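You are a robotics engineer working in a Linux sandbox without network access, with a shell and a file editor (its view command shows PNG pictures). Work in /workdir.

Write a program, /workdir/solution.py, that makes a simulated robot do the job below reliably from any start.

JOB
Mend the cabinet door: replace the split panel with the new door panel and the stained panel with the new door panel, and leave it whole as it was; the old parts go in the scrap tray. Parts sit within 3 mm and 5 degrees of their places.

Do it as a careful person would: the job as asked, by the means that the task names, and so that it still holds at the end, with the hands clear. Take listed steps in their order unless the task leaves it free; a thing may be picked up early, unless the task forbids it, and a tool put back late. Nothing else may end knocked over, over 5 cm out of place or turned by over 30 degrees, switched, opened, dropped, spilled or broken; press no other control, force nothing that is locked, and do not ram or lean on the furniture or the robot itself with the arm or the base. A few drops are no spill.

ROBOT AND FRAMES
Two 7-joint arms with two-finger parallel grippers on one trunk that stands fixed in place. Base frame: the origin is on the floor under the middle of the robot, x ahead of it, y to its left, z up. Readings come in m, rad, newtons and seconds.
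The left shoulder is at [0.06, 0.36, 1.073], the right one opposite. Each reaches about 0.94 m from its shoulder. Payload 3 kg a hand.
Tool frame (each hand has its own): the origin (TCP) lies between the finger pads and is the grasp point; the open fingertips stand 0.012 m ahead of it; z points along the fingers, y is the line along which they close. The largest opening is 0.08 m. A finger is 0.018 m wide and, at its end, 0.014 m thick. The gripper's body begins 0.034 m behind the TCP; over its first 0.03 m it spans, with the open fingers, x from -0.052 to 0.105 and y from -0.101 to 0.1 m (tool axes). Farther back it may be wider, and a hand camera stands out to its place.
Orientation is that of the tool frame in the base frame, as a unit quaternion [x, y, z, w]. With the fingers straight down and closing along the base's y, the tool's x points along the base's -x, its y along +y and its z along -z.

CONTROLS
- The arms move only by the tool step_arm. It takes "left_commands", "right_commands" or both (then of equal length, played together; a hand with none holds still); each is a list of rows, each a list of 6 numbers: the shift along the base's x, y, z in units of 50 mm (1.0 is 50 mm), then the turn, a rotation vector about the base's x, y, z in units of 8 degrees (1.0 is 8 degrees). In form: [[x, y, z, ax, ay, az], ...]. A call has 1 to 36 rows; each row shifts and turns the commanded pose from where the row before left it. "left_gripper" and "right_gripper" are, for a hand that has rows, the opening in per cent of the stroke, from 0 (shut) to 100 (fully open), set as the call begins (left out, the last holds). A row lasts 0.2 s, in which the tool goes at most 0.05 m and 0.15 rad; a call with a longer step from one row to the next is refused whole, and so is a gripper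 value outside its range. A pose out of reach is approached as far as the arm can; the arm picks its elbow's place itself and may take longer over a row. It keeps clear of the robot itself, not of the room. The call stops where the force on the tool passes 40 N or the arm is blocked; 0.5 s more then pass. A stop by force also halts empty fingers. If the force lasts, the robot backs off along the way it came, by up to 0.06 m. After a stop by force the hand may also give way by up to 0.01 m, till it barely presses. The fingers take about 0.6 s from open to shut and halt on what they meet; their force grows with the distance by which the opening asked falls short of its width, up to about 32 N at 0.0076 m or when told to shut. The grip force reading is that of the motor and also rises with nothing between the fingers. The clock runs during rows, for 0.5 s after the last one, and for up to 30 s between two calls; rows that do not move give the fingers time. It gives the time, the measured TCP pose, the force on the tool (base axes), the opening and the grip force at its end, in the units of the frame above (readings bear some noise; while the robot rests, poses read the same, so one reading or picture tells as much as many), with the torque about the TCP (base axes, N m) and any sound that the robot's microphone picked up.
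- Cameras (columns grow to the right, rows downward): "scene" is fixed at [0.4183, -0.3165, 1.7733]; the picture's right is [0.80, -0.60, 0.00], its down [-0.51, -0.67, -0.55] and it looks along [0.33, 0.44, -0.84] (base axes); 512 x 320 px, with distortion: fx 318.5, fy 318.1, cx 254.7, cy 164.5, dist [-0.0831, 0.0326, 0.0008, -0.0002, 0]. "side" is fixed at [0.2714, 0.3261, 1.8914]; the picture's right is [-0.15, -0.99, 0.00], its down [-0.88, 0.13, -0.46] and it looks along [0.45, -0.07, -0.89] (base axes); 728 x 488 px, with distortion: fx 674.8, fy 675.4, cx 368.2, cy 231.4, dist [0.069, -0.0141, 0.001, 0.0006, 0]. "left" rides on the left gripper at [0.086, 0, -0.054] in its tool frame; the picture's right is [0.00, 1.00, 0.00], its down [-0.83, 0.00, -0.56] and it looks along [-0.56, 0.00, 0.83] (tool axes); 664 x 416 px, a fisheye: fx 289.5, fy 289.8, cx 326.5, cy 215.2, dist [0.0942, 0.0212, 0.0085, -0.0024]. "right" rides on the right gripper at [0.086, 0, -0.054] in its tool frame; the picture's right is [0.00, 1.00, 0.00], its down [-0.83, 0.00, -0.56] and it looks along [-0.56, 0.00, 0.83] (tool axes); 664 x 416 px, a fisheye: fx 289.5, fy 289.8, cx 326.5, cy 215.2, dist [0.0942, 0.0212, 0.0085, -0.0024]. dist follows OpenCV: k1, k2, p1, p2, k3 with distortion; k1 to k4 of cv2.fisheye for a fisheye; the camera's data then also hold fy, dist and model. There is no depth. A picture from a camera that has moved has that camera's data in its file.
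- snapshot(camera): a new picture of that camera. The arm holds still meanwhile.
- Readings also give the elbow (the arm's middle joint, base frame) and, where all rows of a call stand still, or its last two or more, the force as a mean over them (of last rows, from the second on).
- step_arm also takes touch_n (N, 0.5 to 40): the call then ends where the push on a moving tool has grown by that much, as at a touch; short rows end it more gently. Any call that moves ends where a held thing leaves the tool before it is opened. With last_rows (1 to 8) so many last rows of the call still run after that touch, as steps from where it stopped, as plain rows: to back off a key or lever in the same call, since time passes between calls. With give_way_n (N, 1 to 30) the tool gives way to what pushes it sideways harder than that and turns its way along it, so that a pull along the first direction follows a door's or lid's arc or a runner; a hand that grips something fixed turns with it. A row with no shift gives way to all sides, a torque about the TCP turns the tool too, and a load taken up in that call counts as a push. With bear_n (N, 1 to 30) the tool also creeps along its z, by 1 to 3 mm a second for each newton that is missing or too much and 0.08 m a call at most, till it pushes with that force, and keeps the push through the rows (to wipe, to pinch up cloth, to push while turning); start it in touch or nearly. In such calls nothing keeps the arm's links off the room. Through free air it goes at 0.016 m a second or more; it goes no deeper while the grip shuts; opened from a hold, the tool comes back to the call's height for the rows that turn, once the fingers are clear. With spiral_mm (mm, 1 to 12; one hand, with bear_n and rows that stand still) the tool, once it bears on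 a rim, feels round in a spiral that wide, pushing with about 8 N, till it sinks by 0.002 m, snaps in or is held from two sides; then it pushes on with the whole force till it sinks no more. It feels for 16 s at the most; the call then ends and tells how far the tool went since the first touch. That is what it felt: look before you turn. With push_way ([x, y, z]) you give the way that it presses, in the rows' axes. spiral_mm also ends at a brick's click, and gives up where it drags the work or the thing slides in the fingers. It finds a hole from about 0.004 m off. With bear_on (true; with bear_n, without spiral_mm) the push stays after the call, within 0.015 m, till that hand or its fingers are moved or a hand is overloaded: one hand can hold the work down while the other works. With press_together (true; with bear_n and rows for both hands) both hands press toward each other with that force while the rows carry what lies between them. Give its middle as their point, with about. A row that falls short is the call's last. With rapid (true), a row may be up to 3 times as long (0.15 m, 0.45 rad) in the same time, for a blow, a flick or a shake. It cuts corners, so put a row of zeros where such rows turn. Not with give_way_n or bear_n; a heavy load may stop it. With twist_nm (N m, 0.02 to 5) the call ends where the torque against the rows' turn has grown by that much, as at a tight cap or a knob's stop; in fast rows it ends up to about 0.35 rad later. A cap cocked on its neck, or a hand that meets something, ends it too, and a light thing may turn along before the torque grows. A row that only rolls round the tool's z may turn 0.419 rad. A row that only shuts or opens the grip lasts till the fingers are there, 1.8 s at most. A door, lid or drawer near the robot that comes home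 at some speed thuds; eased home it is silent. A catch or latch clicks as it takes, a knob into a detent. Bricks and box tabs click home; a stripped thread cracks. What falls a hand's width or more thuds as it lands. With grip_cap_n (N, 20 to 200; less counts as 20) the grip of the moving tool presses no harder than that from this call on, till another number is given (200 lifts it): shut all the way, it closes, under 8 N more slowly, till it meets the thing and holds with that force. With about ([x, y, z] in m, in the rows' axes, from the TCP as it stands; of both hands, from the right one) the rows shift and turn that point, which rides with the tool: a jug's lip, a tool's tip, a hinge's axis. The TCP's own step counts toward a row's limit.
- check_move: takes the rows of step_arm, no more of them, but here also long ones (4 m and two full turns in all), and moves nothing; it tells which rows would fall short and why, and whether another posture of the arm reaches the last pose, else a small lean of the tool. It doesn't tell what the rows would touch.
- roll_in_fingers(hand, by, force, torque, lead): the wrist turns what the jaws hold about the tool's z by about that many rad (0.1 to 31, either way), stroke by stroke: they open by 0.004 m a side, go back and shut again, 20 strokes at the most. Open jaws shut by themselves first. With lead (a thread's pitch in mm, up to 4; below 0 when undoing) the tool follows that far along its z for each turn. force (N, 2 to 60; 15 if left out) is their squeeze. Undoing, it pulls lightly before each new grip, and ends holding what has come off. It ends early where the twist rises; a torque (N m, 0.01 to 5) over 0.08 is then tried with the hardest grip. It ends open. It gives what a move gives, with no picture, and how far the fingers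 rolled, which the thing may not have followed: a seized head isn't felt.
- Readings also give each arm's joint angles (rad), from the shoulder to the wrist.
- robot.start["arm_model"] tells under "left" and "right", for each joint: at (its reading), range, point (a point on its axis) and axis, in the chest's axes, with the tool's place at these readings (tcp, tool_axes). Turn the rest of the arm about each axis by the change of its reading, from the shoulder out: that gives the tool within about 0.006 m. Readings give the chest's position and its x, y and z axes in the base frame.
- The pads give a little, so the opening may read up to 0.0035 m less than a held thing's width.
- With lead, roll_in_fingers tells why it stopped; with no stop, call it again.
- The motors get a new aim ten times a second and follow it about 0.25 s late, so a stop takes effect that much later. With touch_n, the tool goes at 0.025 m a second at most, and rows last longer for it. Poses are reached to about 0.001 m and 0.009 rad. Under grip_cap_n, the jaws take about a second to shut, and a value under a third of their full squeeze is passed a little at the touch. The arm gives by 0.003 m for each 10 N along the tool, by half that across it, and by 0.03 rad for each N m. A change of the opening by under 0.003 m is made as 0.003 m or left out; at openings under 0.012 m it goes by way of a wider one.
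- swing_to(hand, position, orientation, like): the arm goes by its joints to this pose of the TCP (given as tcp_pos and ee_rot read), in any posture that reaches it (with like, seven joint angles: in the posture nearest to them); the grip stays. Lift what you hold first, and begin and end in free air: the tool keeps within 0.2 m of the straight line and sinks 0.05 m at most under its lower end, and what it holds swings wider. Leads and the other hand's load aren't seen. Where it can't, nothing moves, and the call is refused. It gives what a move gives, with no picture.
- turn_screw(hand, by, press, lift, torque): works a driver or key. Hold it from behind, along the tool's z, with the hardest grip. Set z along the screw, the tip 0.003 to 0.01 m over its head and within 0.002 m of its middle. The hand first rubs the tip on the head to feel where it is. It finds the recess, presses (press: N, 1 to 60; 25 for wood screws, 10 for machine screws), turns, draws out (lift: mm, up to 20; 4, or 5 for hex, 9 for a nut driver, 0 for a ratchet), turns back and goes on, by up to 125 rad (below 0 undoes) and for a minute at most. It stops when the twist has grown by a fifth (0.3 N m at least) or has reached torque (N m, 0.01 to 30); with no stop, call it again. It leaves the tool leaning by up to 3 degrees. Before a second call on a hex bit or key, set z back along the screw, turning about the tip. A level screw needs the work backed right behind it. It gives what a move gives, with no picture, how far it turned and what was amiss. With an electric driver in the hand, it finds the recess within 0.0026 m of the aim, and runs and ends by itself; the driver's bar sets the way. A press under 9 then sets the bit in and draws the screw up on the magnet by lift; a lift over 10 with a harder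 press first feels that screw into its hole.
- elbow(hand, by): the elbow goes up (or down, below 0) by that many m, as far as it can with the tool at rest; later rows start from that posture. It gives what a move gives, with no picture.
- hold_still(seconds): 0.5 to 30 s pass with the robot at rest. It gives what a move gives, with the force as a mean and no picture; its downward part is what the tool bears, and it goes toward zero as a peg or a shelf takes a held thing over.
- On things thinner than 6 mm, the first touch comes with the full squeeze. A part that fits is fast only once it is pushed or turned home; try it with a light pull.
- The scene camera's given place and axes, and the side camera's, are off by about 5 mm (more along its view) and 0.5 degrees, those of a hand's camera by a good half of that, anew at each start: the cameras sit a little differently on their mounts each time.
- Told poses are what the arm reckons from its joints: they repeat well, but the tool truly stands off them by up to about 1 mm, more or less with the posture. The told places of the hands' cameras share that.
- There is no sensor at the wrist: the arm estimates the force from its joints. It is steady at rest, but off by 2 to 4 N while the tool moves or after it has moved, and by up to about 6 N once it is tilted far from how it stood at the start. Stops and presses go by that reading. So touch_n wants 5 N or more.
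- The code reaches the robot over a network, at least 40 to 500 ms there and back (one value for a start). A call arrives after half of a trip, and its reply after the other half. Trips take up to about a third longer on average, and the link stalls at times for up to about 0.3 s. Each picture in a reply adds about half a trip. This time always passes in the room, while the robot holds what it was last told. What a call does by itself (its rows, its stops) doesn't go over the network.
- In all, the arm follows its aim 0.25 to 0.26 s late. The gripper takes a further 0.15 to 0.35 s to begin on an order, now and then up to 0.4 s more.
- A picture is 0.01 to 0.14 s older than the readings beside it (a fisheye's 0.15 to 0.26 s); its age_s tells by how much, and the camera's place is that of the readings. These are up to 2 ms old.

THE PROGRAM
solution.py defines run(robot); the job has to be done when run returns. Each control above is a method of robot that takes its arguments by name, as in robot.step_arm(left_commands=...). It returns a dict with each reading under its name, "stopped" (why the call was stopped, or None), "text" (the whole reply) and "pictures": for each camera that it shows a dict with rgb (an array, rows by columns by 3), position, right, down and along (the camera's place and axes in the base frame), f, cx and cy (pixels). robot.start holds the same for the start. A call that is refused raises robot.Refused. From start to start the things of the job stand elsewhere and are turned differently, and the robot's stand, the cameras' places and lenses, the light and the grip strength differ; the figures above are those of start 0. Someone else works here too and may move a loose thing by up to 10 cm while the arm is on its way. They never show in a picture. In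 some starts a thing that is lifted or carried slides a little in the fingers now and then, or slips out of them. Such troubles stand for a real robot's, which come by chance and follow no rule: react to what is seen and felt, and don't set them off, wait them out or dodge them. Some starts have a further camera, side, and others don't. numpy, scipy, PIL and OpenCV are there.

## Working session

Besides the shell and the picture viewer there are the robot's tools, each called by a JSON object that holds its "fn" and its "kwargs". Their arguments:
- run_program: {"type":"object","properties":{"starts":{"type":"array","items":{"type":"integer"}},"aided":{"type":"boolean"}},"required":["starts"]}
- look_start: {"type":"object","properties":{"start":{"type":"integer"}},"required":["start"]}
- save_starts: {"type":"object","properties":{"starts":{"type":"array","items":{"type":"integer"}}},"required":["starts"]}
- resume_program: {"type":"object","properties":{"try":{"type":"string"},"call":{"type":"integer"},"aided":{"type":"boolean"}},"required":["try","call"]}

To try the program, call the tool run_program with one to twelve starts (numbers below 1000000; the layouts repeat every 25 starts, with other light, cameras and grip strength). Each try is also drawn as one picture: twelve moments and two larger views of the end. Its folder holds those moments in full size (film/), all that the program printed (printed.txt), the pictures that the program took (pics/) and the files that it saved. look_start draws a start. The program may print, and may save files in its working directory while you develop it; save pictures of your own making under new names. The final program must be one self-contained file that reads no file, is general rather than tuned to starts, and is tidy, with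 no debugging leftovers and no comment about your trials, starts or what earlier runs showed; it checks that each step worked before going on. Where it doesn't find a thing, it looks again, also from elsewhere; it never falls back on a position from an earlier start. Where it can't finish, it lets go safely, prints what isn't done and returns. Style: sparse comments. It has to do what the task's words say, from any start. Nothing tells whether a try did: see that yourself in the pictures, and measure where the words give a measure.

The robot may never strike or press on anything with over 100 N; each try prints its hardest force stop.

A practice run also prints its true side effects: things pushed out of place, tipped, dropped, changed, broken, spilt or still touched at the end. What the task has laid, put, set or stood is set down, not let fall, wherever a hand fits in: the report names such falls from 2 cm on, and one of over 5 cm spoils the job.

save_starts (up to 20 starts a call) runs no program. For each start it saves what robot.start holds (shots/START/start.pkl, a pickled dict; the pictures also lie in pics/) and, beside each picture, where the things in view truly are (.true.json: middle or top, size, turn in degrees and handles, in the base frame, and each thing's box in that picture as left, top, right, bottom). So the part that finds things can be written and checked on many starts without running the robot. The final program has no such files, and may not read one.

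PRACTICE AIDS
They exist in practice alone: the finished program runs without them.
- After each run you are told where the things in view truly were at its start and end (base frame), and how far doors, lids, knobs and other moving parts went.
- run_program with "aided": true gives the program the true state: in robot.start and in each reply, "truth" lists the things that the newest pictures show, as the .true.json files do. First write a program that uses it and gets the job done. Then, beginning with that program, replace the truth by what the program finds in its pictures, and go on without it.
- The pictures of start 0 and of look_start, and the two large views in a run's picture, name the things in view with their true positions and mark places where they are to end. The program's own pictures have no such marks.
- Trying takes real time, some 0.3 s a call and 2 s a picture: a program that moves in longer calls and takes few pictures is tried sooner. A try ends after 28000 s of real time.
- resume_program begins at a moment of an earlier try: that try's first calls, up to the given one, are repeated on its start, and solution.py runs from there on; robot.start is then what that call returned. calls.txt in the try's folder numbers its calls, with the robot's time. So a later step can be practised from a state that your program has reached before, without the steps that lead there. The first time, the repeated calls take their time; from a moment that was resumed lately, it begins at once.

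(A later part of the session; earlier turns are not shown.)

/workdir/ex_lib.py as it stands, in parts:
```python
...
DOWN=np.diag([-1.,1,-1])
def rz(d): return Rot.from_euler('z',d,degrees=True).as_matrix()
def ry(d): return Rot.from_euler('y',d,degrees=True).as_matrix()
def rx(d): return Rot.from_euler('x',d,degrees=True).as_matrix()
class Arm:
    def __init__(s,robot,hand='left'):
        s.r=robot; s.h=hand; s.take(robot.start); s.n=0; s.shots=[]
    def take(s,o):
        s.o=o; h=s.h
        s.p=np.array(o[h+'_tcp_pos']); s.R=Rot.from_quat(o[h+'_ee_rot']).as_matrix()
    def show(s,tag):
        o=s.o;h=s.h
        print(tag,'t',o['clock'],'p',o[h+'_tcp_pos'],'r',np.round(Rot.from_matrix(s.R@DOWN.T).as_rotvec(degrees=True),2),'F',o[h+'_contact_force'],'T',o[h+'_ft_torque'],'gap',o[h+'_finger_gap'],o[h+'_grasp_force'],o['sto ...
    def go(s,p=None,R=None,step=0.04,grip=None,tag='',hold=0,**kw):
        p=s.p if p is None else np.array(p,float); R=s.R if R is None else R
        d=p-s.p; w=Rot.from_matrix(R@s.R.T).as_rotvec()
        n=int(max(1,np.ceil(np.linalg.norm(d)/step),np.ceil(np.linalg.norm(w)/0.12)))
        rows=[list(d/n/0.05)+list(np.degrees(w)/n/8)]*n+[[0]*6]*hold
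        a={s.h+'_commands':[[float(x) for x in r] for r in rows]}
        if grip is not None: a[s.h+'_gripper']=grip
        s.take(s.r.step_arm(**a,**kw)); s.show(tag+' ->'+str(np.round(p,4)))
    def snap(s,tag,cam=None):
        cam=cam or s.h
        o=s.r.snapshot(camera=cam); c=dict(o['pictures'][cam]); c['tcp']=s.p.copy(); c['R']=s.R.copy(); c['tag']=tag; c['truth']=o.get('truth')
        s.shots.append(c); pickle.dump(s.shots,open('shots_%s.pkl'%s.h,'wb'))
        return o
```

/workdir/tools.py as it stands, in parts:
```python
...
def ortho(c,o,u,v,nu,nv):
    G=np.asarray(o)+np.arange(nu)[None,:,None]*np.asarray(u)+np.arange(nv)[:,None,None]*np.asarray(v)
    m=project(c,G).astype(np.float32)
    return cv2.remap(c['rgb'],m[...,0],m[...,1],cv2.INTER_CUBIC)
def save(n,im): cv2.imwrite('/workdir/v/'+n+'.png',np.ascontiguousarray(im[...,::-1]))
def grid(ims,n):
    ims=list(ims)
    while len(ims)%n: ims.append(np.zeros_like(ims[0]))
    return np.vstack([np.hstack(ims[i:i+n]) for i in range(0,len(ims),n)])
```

View /workdir/v/a.png

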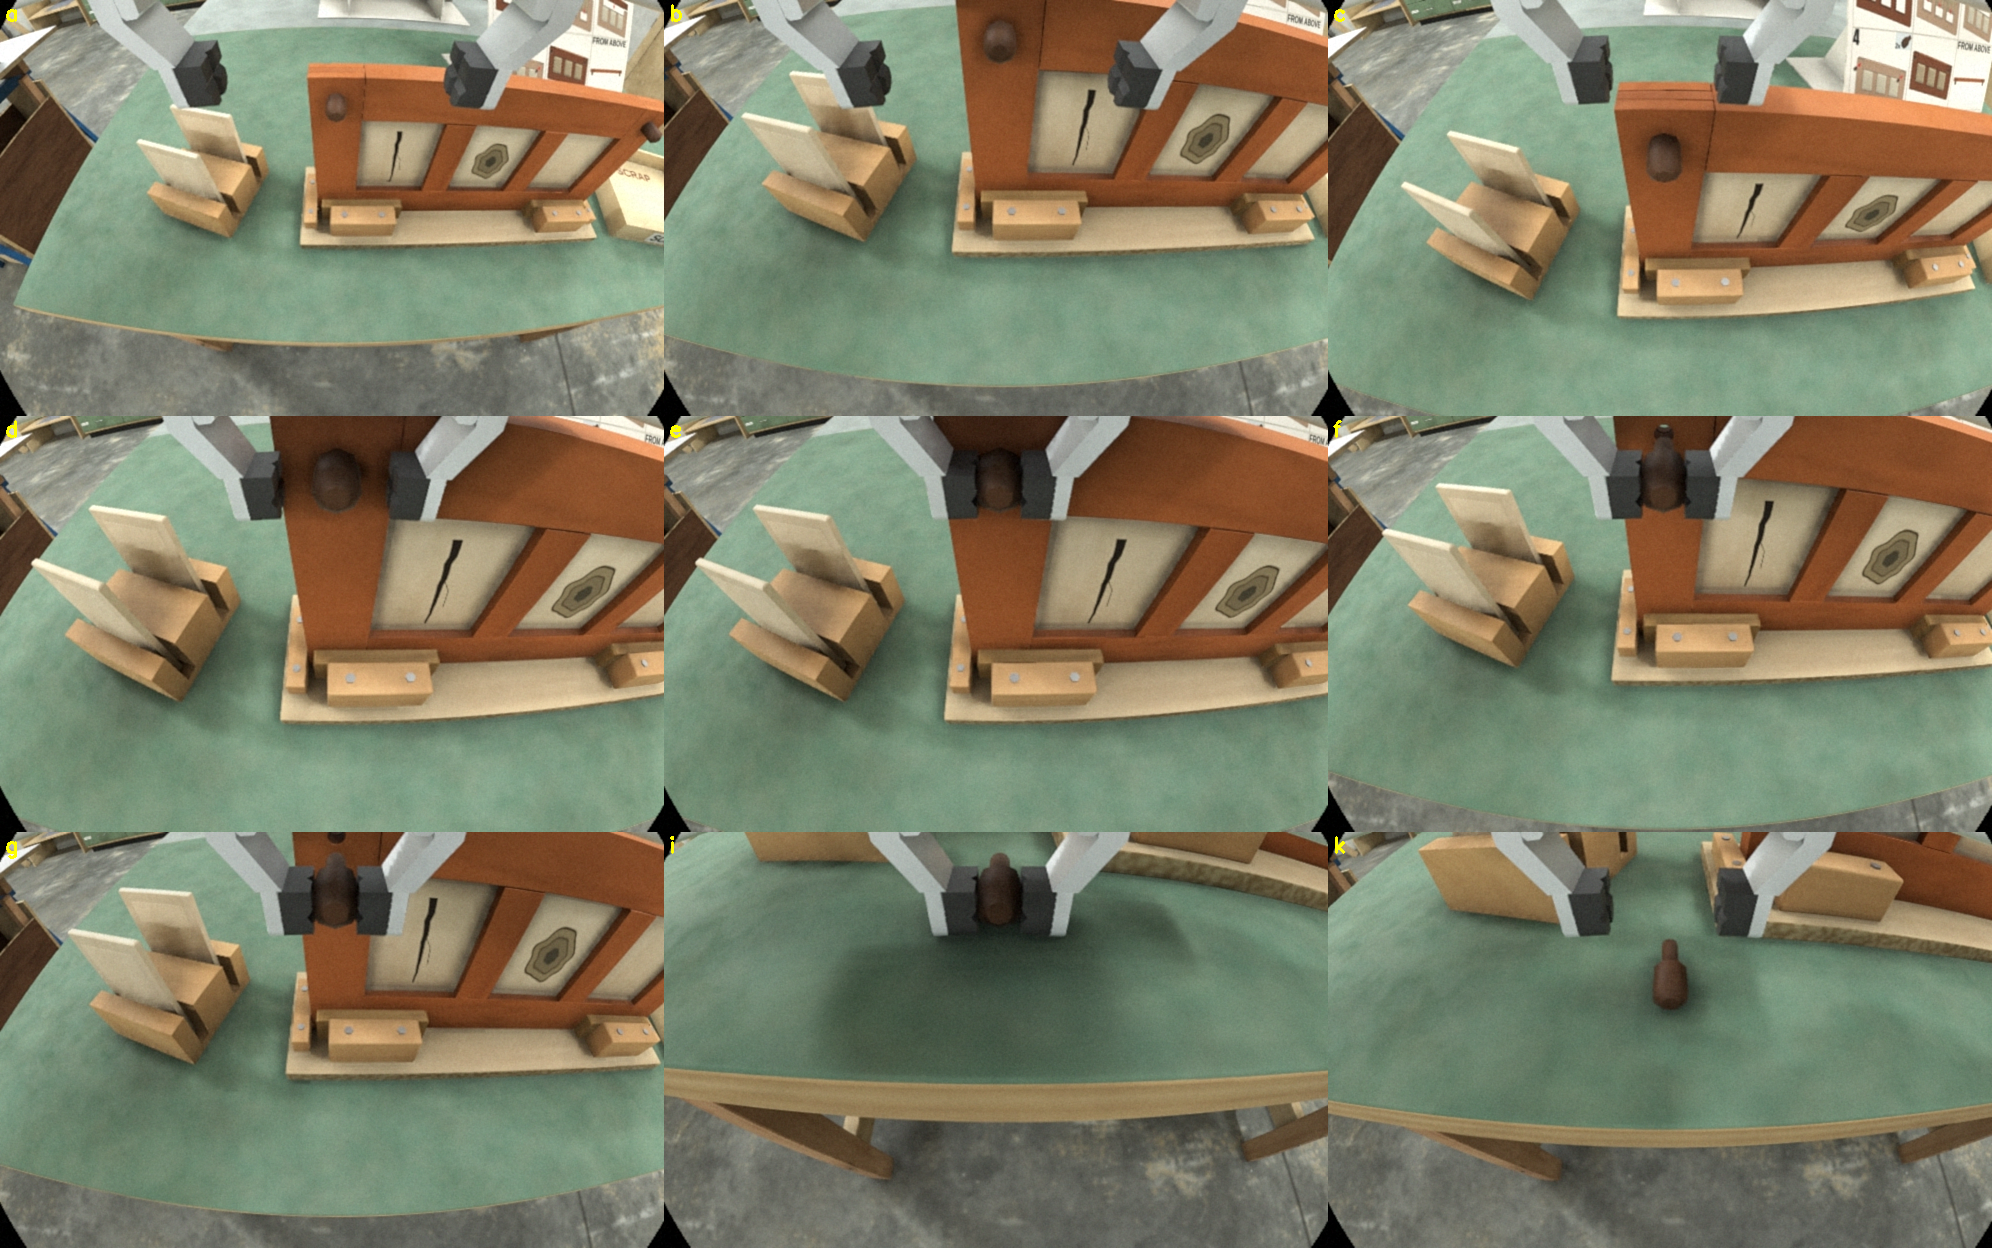

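View /workdir/v/b.png

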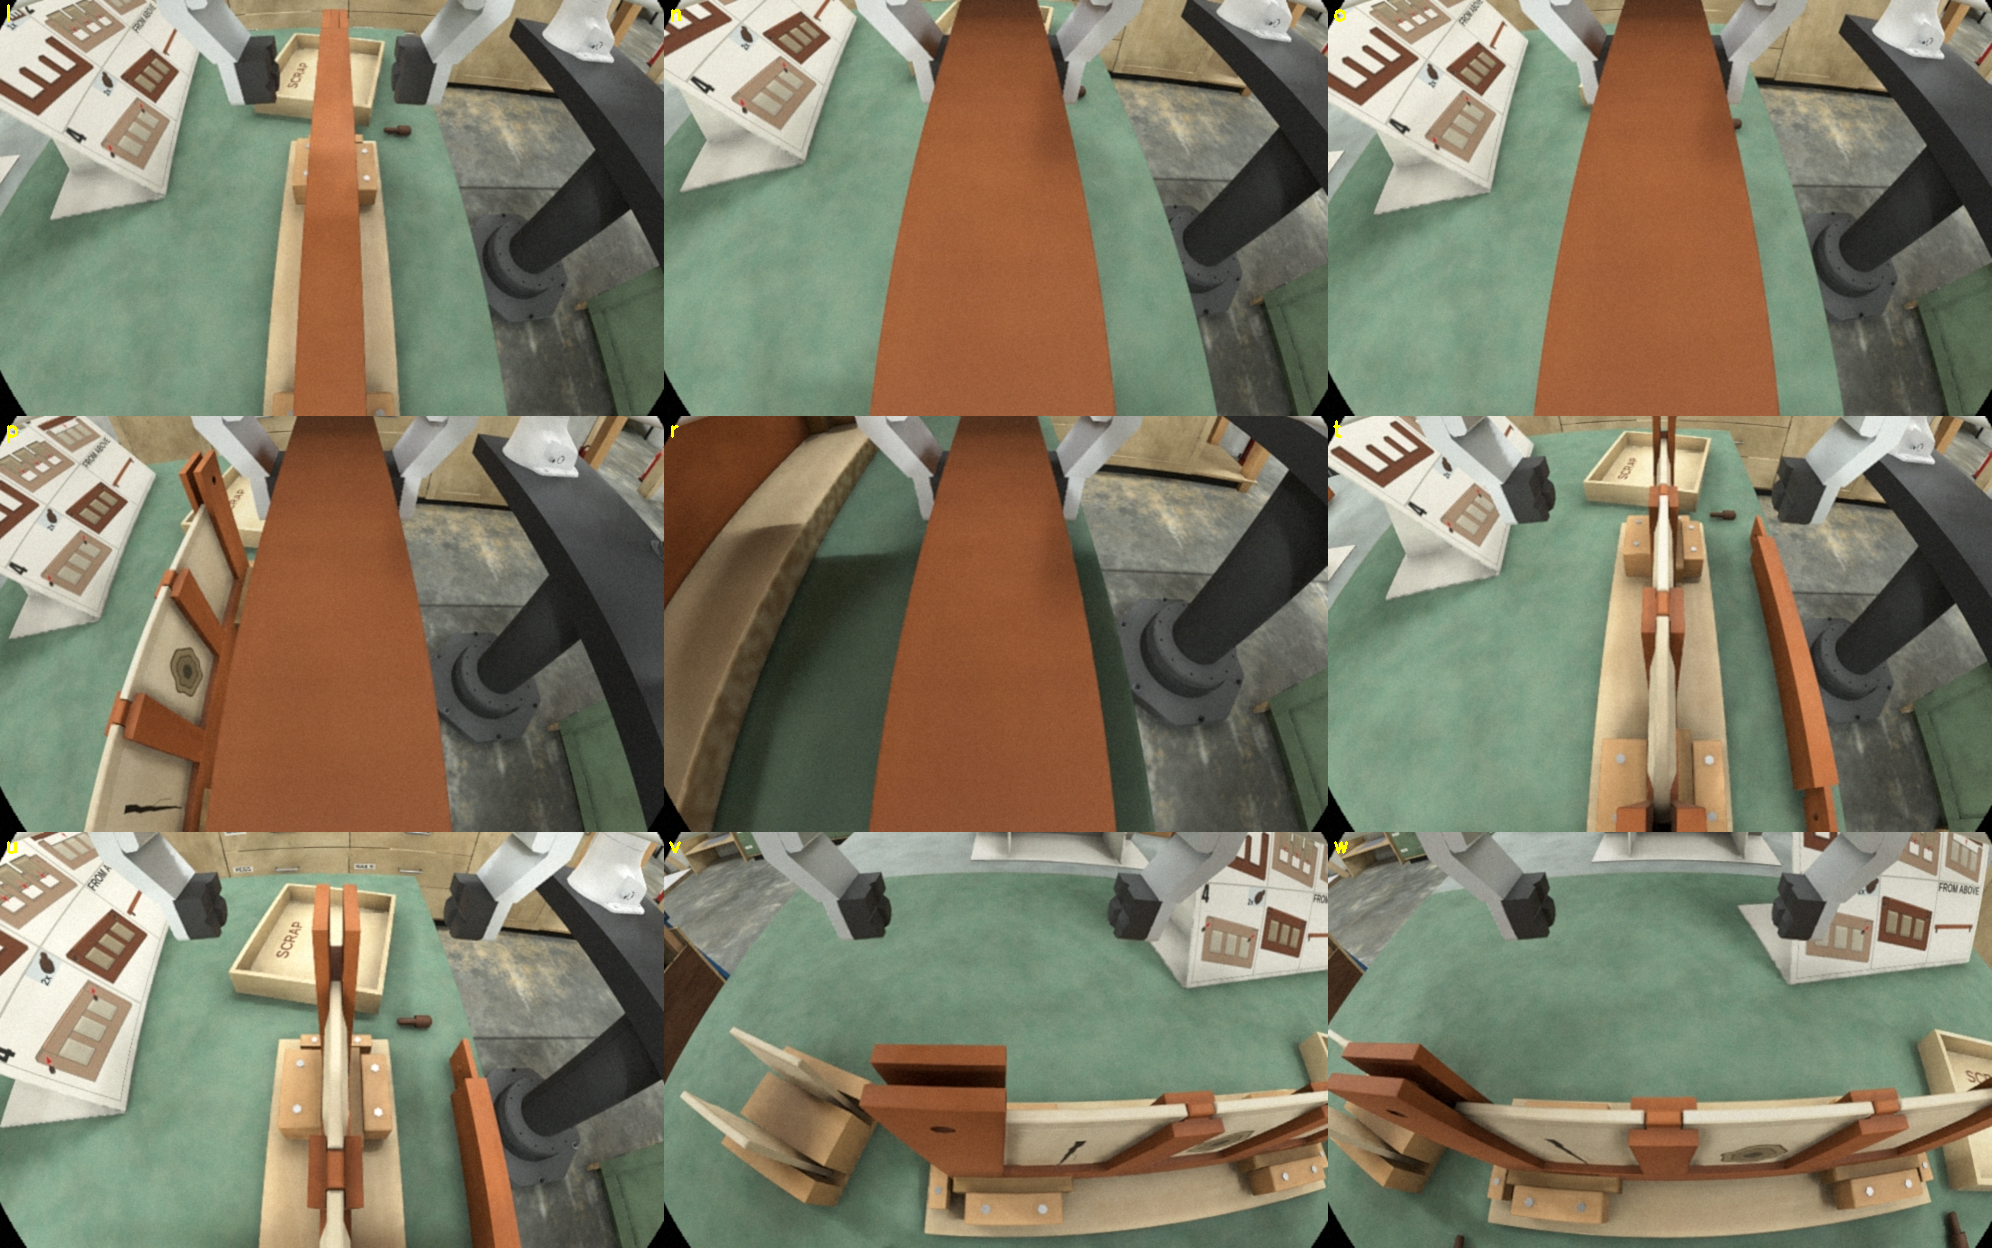

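```bash
cd /workdir; python3 -c "
from tools import *
S=pickle.load(open('runs/003_start0/shots_left.pkl','rb'))
D={}
for c in S: D.setdefault(c['tag'],c)
def crop(t,x,y,w=120,h=100,k=4):
    im=D[t]['rgb'][::-1,::-1][y:y+h,x:x+w]
    im=(255*(im/255.)**0.6).astype(np.uint8)
    im=cv2.resize(im,None,fx=k,fy=k,interpolation=cv2.INTER_CUBIC); cv2.putText(im,t,(5,20),0,.7,(255,255,0),2); return im
save('a',grid([crop('d',230,10),crop('e',275,10),crop('f',275,0),crop('g',275,0),crop('k',280,90),crop('u',275,300),crop('u',275,50),crop('u',360,160),crop('v',200,205),crop('w',275,240),crop('p',90,250),crop('t',420,316)],4))
"
```

```text
(no output)
```

View /workdir/v/a.png

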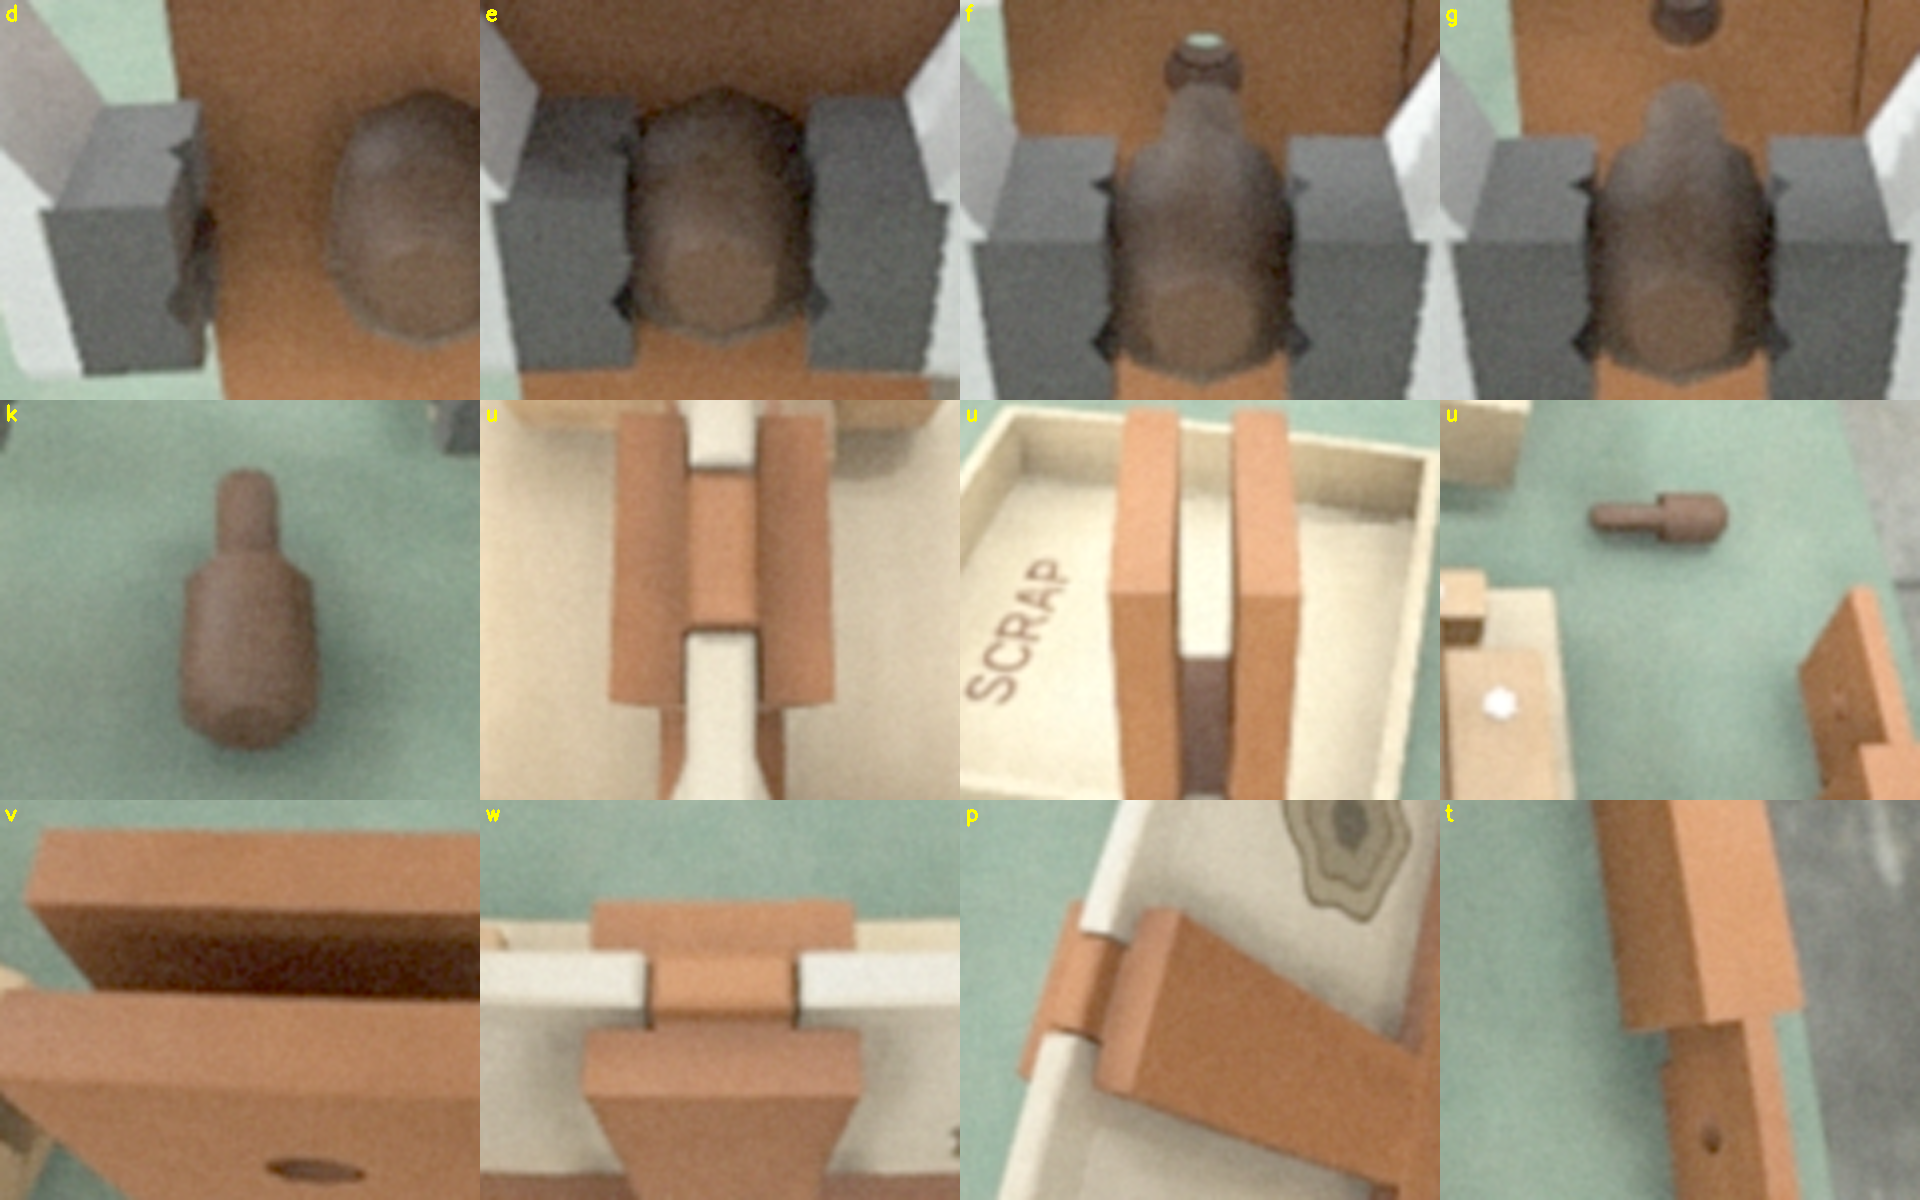

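```bash
cd /workdir; tail -4 runs/003_start0/calls.txt | cut -c1-200
cat ex_lib.py > solution.py; cat >> solution.py <<'E'
def run(robot):
    L=Arm(robot); R=Arm(robot,'right'); yc=0.29
    L.go([0.5,0.25,1.10],DOWN,tag='a',grip=30)
    # right camera looks along +y at left hand
    Rr=rx(80)@rz(-90)@DOWN
    print(Rr)
    R.go([0.45,-0.05,1.15],rz(90)@DOWN,tag='r'); R.go([0.5,0.02,1.2],rx(50)@rz(90)@DOWN,tag='r'); R.snap('side')
    L.go([0.5,0.25,1.10],rz(90)@DOWN,tag='a'); R.snap('front')
    L.go(tag='a',grip=100,hold=2); R.snap('front100')
    L.go([0.5,0.25,1.10],rz(130)@DOWN,tag='a'); R.snap('obl')
    R.go([0.40,-0.2,1.15],rz(90)@DOWN,tag='r')
    L.go([0.71,yc+0.101-0.019,0.96],rz(90)@DOWN,tag='over',grip=40); L.snap('a')
    L.go([0.71,yc+0.101-0.019,0.872],tag='down',touch_n=8); L.snap('b')
    L.go(grip=0,tag='close',hold=3); L.snap('c')
    for i in range(3): L.go(L.p+[0,0,0.02],step=.005,tag='lift')
    L.snap('d')
    L.go(L.p+[0,0,0.055],step=.005,tag='lift'); L.snap('e')
    L.go(L.p+[0,0,0.05],step=.02,tag='lift'); L.snap('f')
    R.go([0.52,0.15,1.0],ry(-35)@rz(0)@DOWN,tag='r'); R.snap('panel')
E
```

```text
84 100.3 s step_arm
85 100.5 s snapshot
86 101.8 s step_arm
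87 102.1 s snapshot
```

{"fn": "resume_program", "kwargs": {"try": "003_start0", "call": 87, "aided": true}}

```text
start 0: the program ran to its end; ended at 147 s after 27 calls; force stops 1, the hardest at 40 N; side effects: door split is still touched; picture: runs/004_start0/film.png
truly, at the start (base frame, m): door rail middle [0.71, 0.29, 0.911], turned -90.0 degrees; door panel middle [0.708, 0.621, 0.802], turned -108.0 degrees; door panel middle [0.765, 0.603, 0.802], turned -108.0 degrees; door panel middle [0.71, 0.189, 0.841], turned -90.0 degrees; walnut peg middle [0.7, 0.449, 0.911], turned -90.0 degrees; walnut peg middle [0.7, 0.131, 0.911], turned -90.0 degrees; split panel middle [0.71, 0.391, 0.841], turned -90.0 degrees; stained panel middle [0.71, 0.29, 0.841], turned -90.0 degrees; scrap tray inside top [0.727, -0.075, 0.746], turned -102.0 degrees; panelled door frame middle [0.71, 0.29, 0.842], turned -90.0 degrees; panel stand middle [0.737, 0.612, 0.764], turned -108.0 degrees
truly, at the end (base frame, m): door rail middle [0.585, 0.289, 0.761], turned -90.0 degrees; door panel middle [0.708, 0.621, 0.802], turned -108.0 degrees; door panel middle [0.765, 0.603, 0.802], turned -108.0 degrees; door panel middle [0.71, 0.189, 0.841], turned -90.0 degrees; walnut peg middle [0.62, 0.517, 0.747], turned -90.0 degrees; walnut peg middle [0.621, 0.063, 0.747], turned -90.0 degrees; split panel middle [0.71, 0.391, 1.007], turned -90.0 degrees; stained panel middle [0.71, 0.29, 0.841], turned -90.0 degrees; scrap tray inside top [0.727, -0.075, 0.746], turned -102.0 degrees; panelled door frame middle [0.71, 0.29, 0.842], turned -90.0 degrees; panel stand middle [0.737, 0.612, 0.764], turned -108.0 degrees; scrap tray middle [0.727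, -0.075, 0.757], turned -102.0 degrees
.59] F [-0.3, 2.4, 0.6] T [-0.36, -0.2, 0.08] gap 0.0801 0.0 None | ["right joints allow a turn about the tool's z of: [4.189, -3.491]", 'stops so far: 1, the hardest at 40 N']
over ->[0.71  0.372 0.96 ] t 124.7 p [0.7093, 0.3715, 0.9609] r [-0.13  0.   89.84] F [0.5, 0.1, 1.3] T [-0.04, 0.05, 0.0] gap 0.0316 0.1 None | ["left joints allow a turn about the tool's z of: [5.061, -1.047]", 'stops so far: 1, the hardest at 40 N']
down ->[0.71  0.372 0.872] t 129.3 p [0.7098, 0.3731, 0.8716] r [-0.13  0.   90.  ] F [0.8, -0.3, 0.6] T [0.11, 0.06, 0.05] gap 0.0316 0.1 None | ["left joints allow a turn about the tool's z of: [4.887, -1.047]", 'stops so far: 1, the hardest at 40 N']
close ->[0.7098 0.3731 0.8716] t 131.5 p [0.7099, 0.3732, 0.8717] r [-0.13  0.   89.84] F [0.8, -0.7, 1.0] T [0.06, 0.05, 0.05] gap 0.0118 32.5 None | ["left joints allow a turn about the tool's z of: [4.887, -1.047]", 'stops so far: 1, the hardest at 40 N']
lift ->[0.7099 0.3732 0.8917] t 133.6 p [0.7101, 0.3731, 0.8915] r [-0.13  0.   89.84] F [0.2, -0.1, -2.7] T [0.06, 0.07, -0.01] gap 0.0118 32.2 None | ["left joints allow a turn about the tool's z of: [5.061, -1.047]", 'stops so far: 1, the hardest at 40 N']
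lift ->[0.7101 0.3731 0.9115] t 135.4 p [0.71, 0.3729, 0.9112] r [-0.13  0.   89.84] F [-0.2, 0.3, -1.8] T [-0.02, -0.03, -0.06] gap 0.0118 31.7 None | ["left joints allow a turn about the tool's z of: [5.061, -1.047]", 'stops so far: 1, the hardest at 40 N']
lift ->[0.71   0.3729 0.9312] t 137.2 p [0.7097, 0.3727, 0.9313] r [-0.13  0.   89.84] F [-0.5, 0.4, -3.4] T [-0.08, 0.01, -0.02] gap 0.0118 31.9 None | ["left joints allow a turn about the tool's z of: [5.061, -1.047]", 'stops so far: 1, the hardest at 40 N']
lift ->[0.7097 0.3727 0.9863] t 140.7 p [0.7097, 0.3729, 0.987] r [-0.13  0.   89.84] F [-1.0, 0.8, -3.3] T [-0.04, -0.12, -0.07] gap 0.0118 32.4 None | ["left joints allow a turn about the tool's z of: [5.061, -1.047]", 'stops so far: 1, the hardest at 40 N']
lift ->[0.7097 0.3729 1.037 ] t 142.4 p [0.7103, 0.3728, 1.0373] r [-0.13  0.   89.84] F [-2.2, -0.1, -2.9] T [-0.05, -0.21, -0.15] gap 0.0118 32.3 None | ["left joints allow a turn about the tool's z of: [5.061, -1.047]", 'stops so far: 1, the hardest at 40 N']
r ->[0.52 0.15 1.  ] t 146.4 p [0.5188, 0.1498, 1.0005] r [  0.35 -34.8    0.  ] F [1.3, -1.5, 1.4] T [0.12, 0.07, 0.15] gap 0.0801 0.0 None | ["right joints allow a turn about the tool's z of: [0.524, -5.236]", 'stops so far: 1, the hardest at 40 N']
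```

```bash
cd /workdir; tail -1 runs/004_start0/calls.txt; python3 -c "
from tools import *
S=pickle.load(open('runs/004_start0/shots_right.pkl','rb'))+pickle.load(open('runs/004_start0/shots_left.pkl','rb'))
def lab(c):
    im=cv2.resize(c['rgb'],(664,416))[::-1,::-1].copy(); cv2.putText(im,c['tag'],(5,20),0,.7,(255,255,0),2); return im
D={}
for c in S: D.setdefault(c['tag'],c)
save('a',grid([lab(D[t]) for t in ['side','front','obl','panel','a','b','c','e','f']],3))
"
```

```text
114 146.6 s snapshot
```

View /workdir/v/a.png

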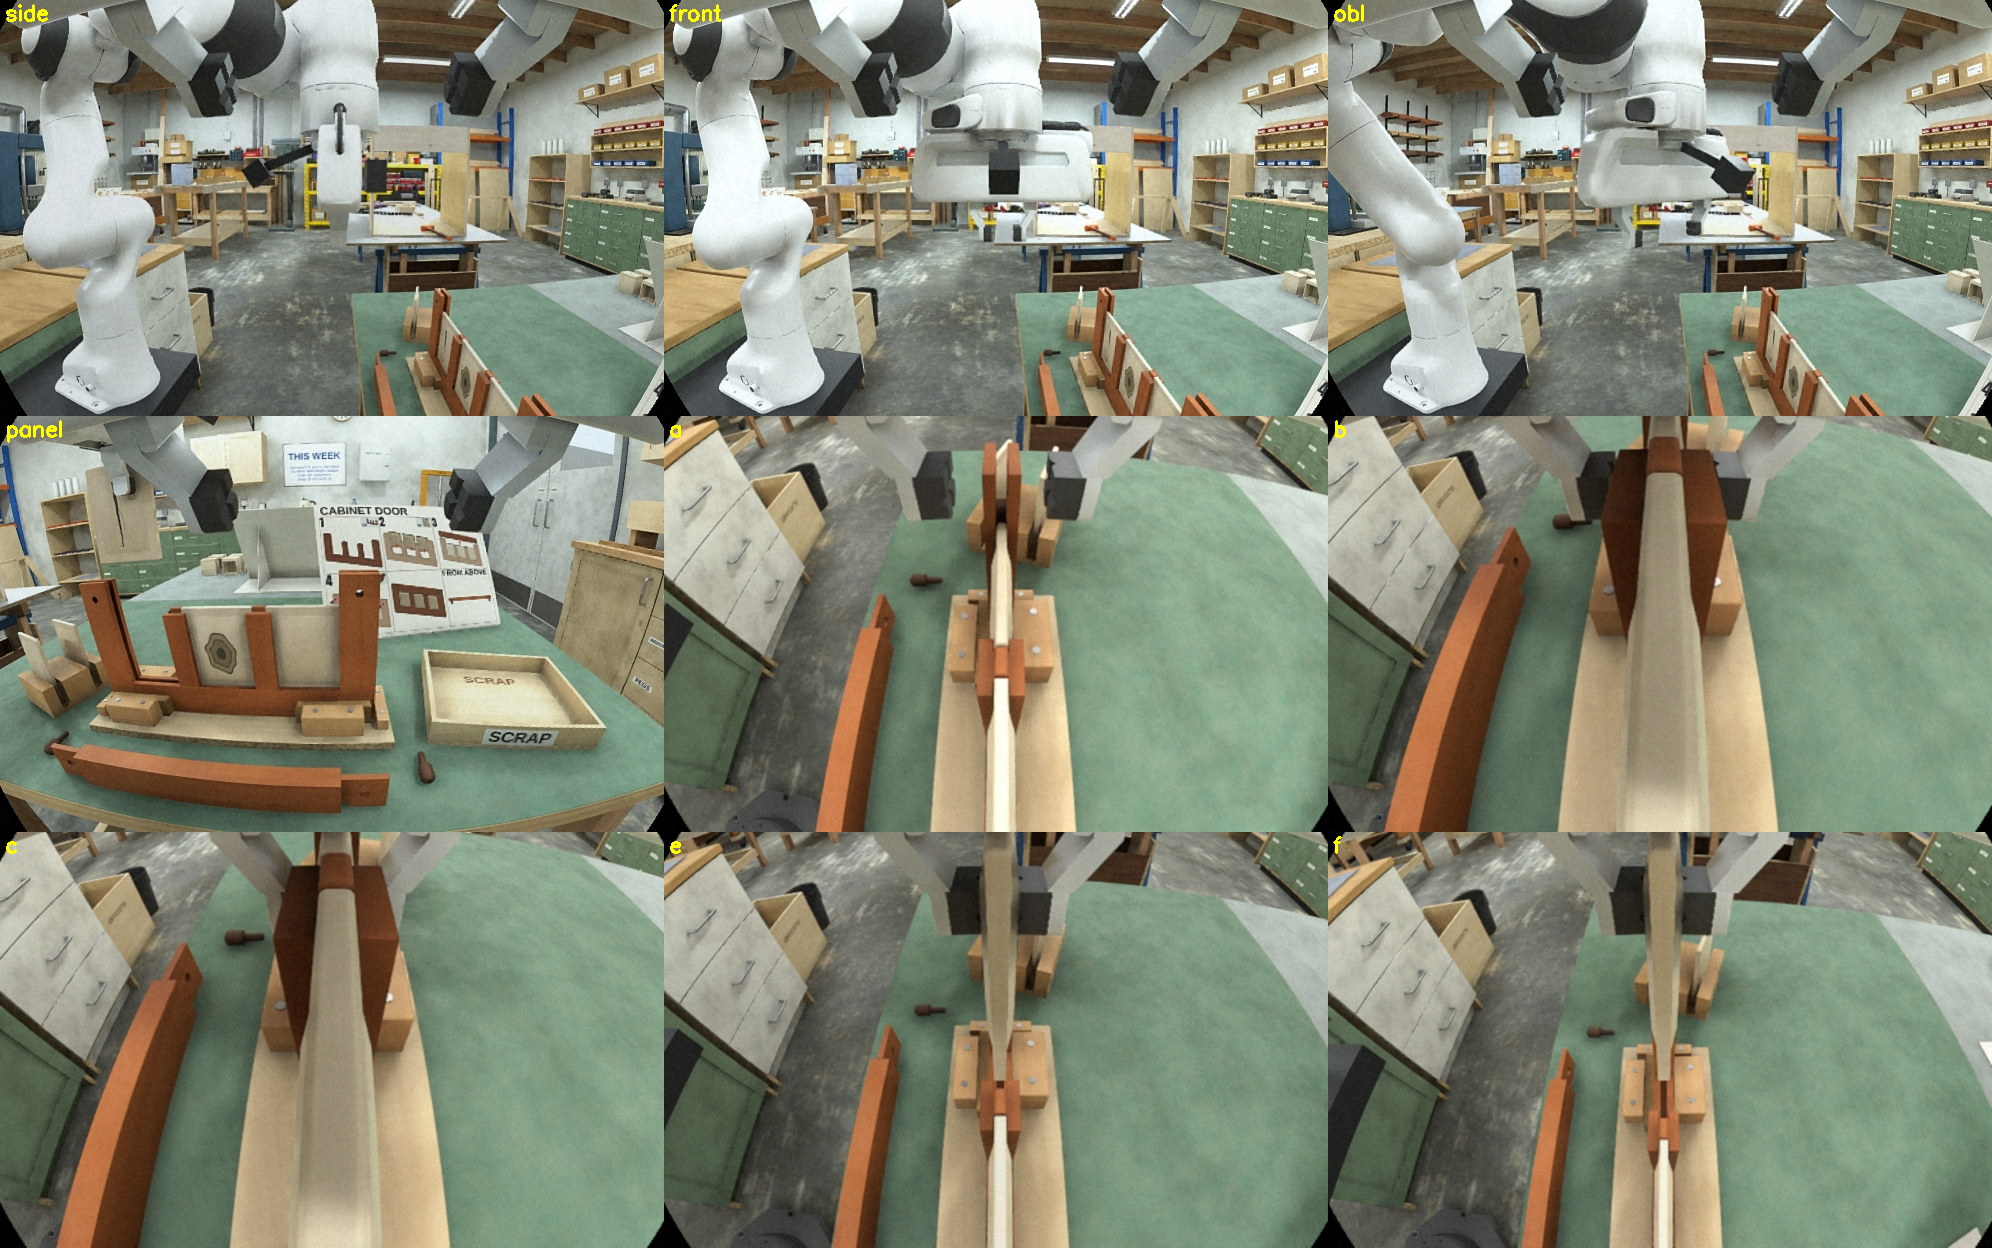

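```bash
cd /workdir; cat >> tools.py <<'E'
def plane(c,o,u,v,w,h,res,gam=0.7,tick=0.01):
    "metric view of the plane through o (top-left), u right, v down"
    u=np.array(u,float);v=np.array(v,float)
    im=ortho(c,o,u*res,v*res,int(w/res),int(h/res)); im=(255*(im/255.)**gam).astype(np.uint8)
    for i in range(int(w/tick)+1):
        x=int(round(i*tick/res)); cv2.line(im,(x,0),(x,14 if i%5 else 30),(255,255,0),1)
        for j in range(int(h/tick)+1): cv2.circle(im,(x,int(round(j*tick/res))),1,(255,255,0) if i%5 or j%5 else (255,0,0),-1)
    return im
def load(run,h='left'):
    D={}
    for c in pickle.load(open(f'/workdir/runs/{run}/shots_{h}.pkl','rb')): D.setdefault(c['tag'],c)
    return D
E
python3 -c "
from tools import *
D=load('004_start0','right')
a=plane(D['side'],[0.35,0.25,1.3],[1,0,0],[0,0,-1],.3,.25,.0005)
b=plane(D['front'],[0.35,0.25,1.3],[1,0,0],[0,0,-1],.3,.25,.0005)
c=plane(D['panel'],[0.704,0.466,1.07],[0,-1,0],[0,0,-1],.15,.125,.00025)
d=plane(D['panel'],[0.5745,0.24,0.80],[0,-1,0],[0,0,-1],.15,.125,.00025)
e=plane(D['panel'],[0.6995,0.49,0.94],[0,-1,0],[0,0,-1],.4,.21,1/3000)
e=np.pad(e,((0,0),(0,0),(0,0)))[:, :1200]
save('a',np.vstack([grid([a,b,c,d],2),e]))
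"
```

```text
(no output)
```

View /workdir/v/a.png

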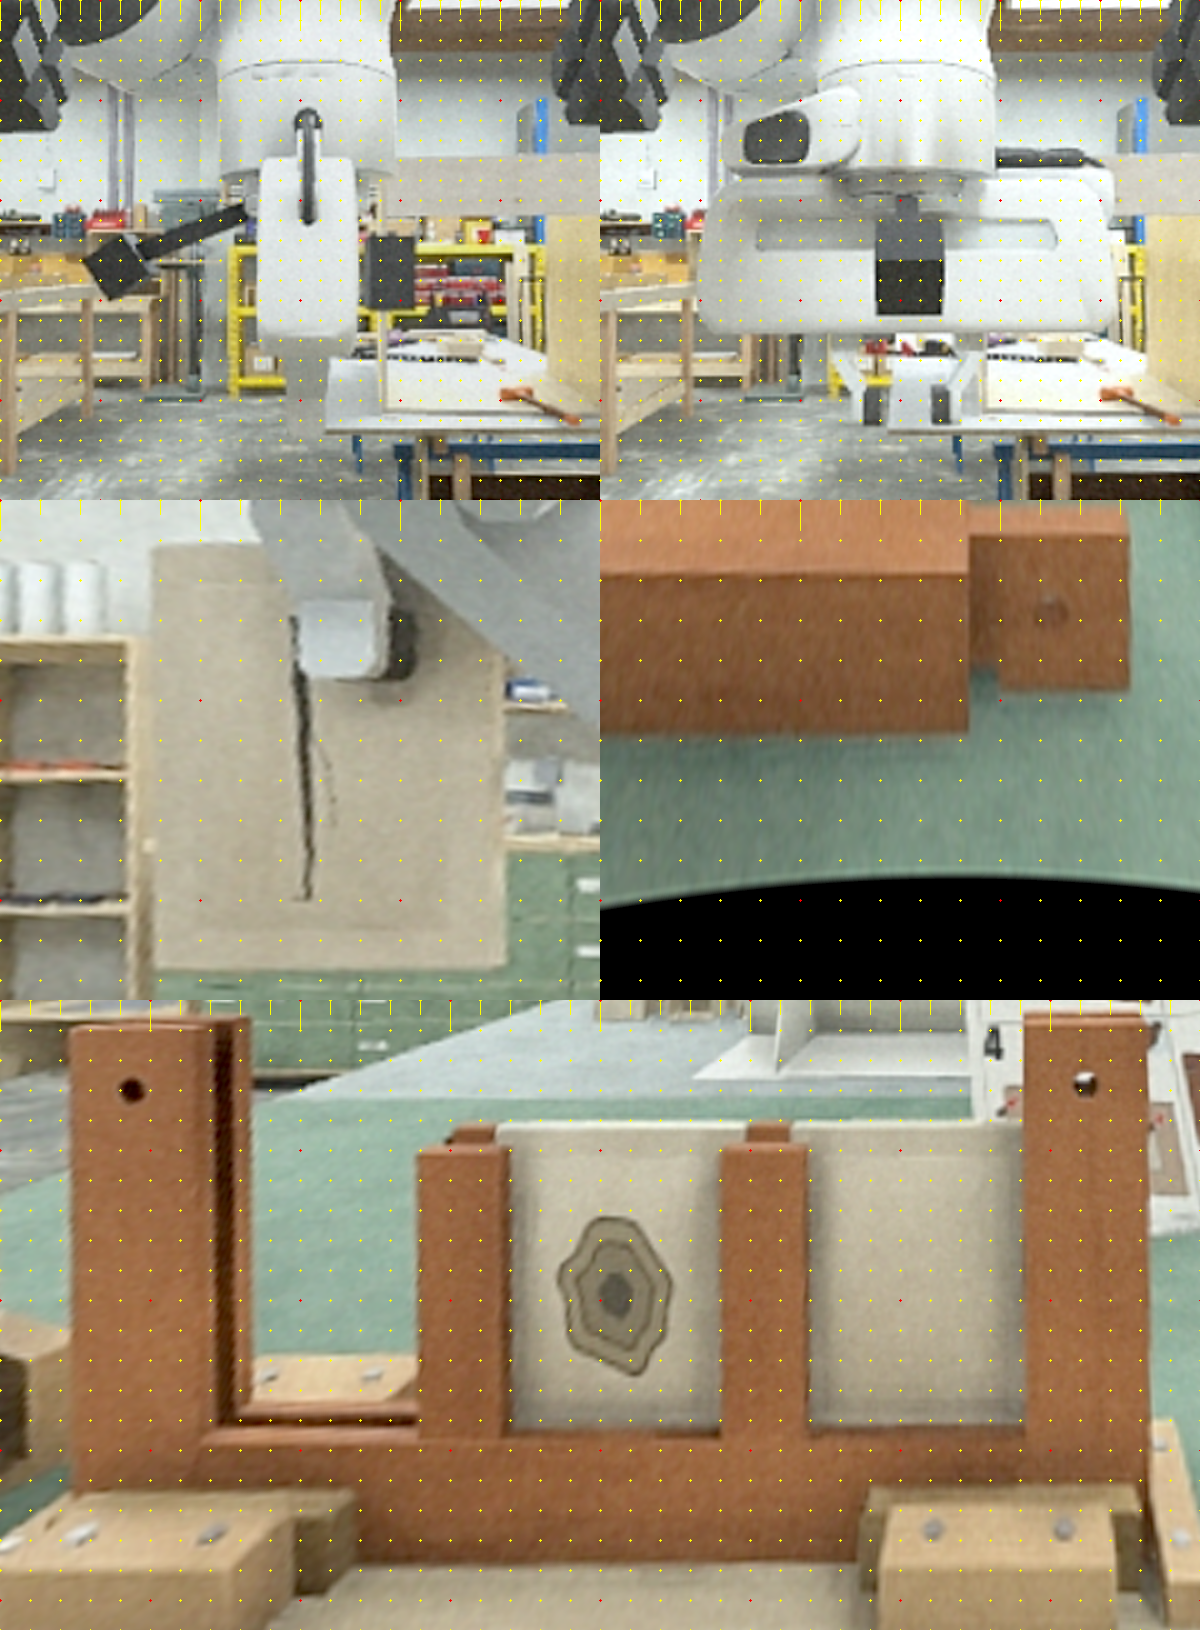

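```bash
cd /workdir
python3 - <<'E'
s=open('/workdir/ex_lib.py').read()
s=s.replace("s.take(robot.start); s.n=0","s.take(robot.start); s.cp=s.p.copy(); s.cR=s.R.copy(); s.n=0")
s=s.replace("p=s.p if p is None else np.array(p,float); R=s.R if R is None else R","p=s.cp if p is None else np.array(p,float); R=s.cR if R is None else R")
s=s.replace("d=p-s.p; w=Rot.from_matrix(R@s.R.T)","d=p-s.cp; w=Rot.from_matrix(R@s.cR.T)")
s=s.replace("s.take(s.r.step_arm(**a,**kw)); s.show(","s.take(s.r.step_arm(**a,**kw)); s.cp,s.cR=(s.p.copy(),R) if s.o['stopped'] or 'bear_n' in kw or 'give_way_n' in kw else (p,R); s.show(")
s=s.replace("o['stopped'],'|',[l for l in o['text'].split('\\n') if not l.startswith(('left_','right_','chest','clock'))])","[l[:150] for l in o['text'].split('\\n') if not l.startswith(('left','right','chest','clock','stops so'))])")
open('/workdir/ex_lib.py','w').write(s)
E
cat ex_lib.py > solution.py; cat >> solution.py <<'E'
def run(robot):
    L=Arm(robot); R=Arm(robot,'right'); yc=0.29
    x0,y0=0.7099,0.3732
    zs=0.8717
    # panel bottom z = tcp - 0.0847
    for dx,dy in [(0,0),(0.7,0),(1.2,0),(-0.7,0),(-1.2,0),(0,.7),(0,1.2),(0,-.7),(0,-1.2)]:
        p=[x0+dx/1000,y0+dy/1000]
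        L.go(p+[0.932+0.0847+0.003],step=.02,tag='above %s %s'%(dx,dy))
        L.go(p+[0.932+0.0847-0.002],step=.002,tag='  in1')
        if L.o['left_contact_force'][2]>3: continue
        L.go(p+[0.896+0.0847+0.003],step=.01,tag='  to2')
        L.go(p+[0.896+0.0847-0.002],step=.002,tag='  in2')
        if L.o['left_contact_force'][2]>3: continue
        L.go(p+[0.89+0.0847-0.002],step=.002,tag='  in3')
    L.snap('a'); R.snap('a')
E
```

```text
(no output)
```

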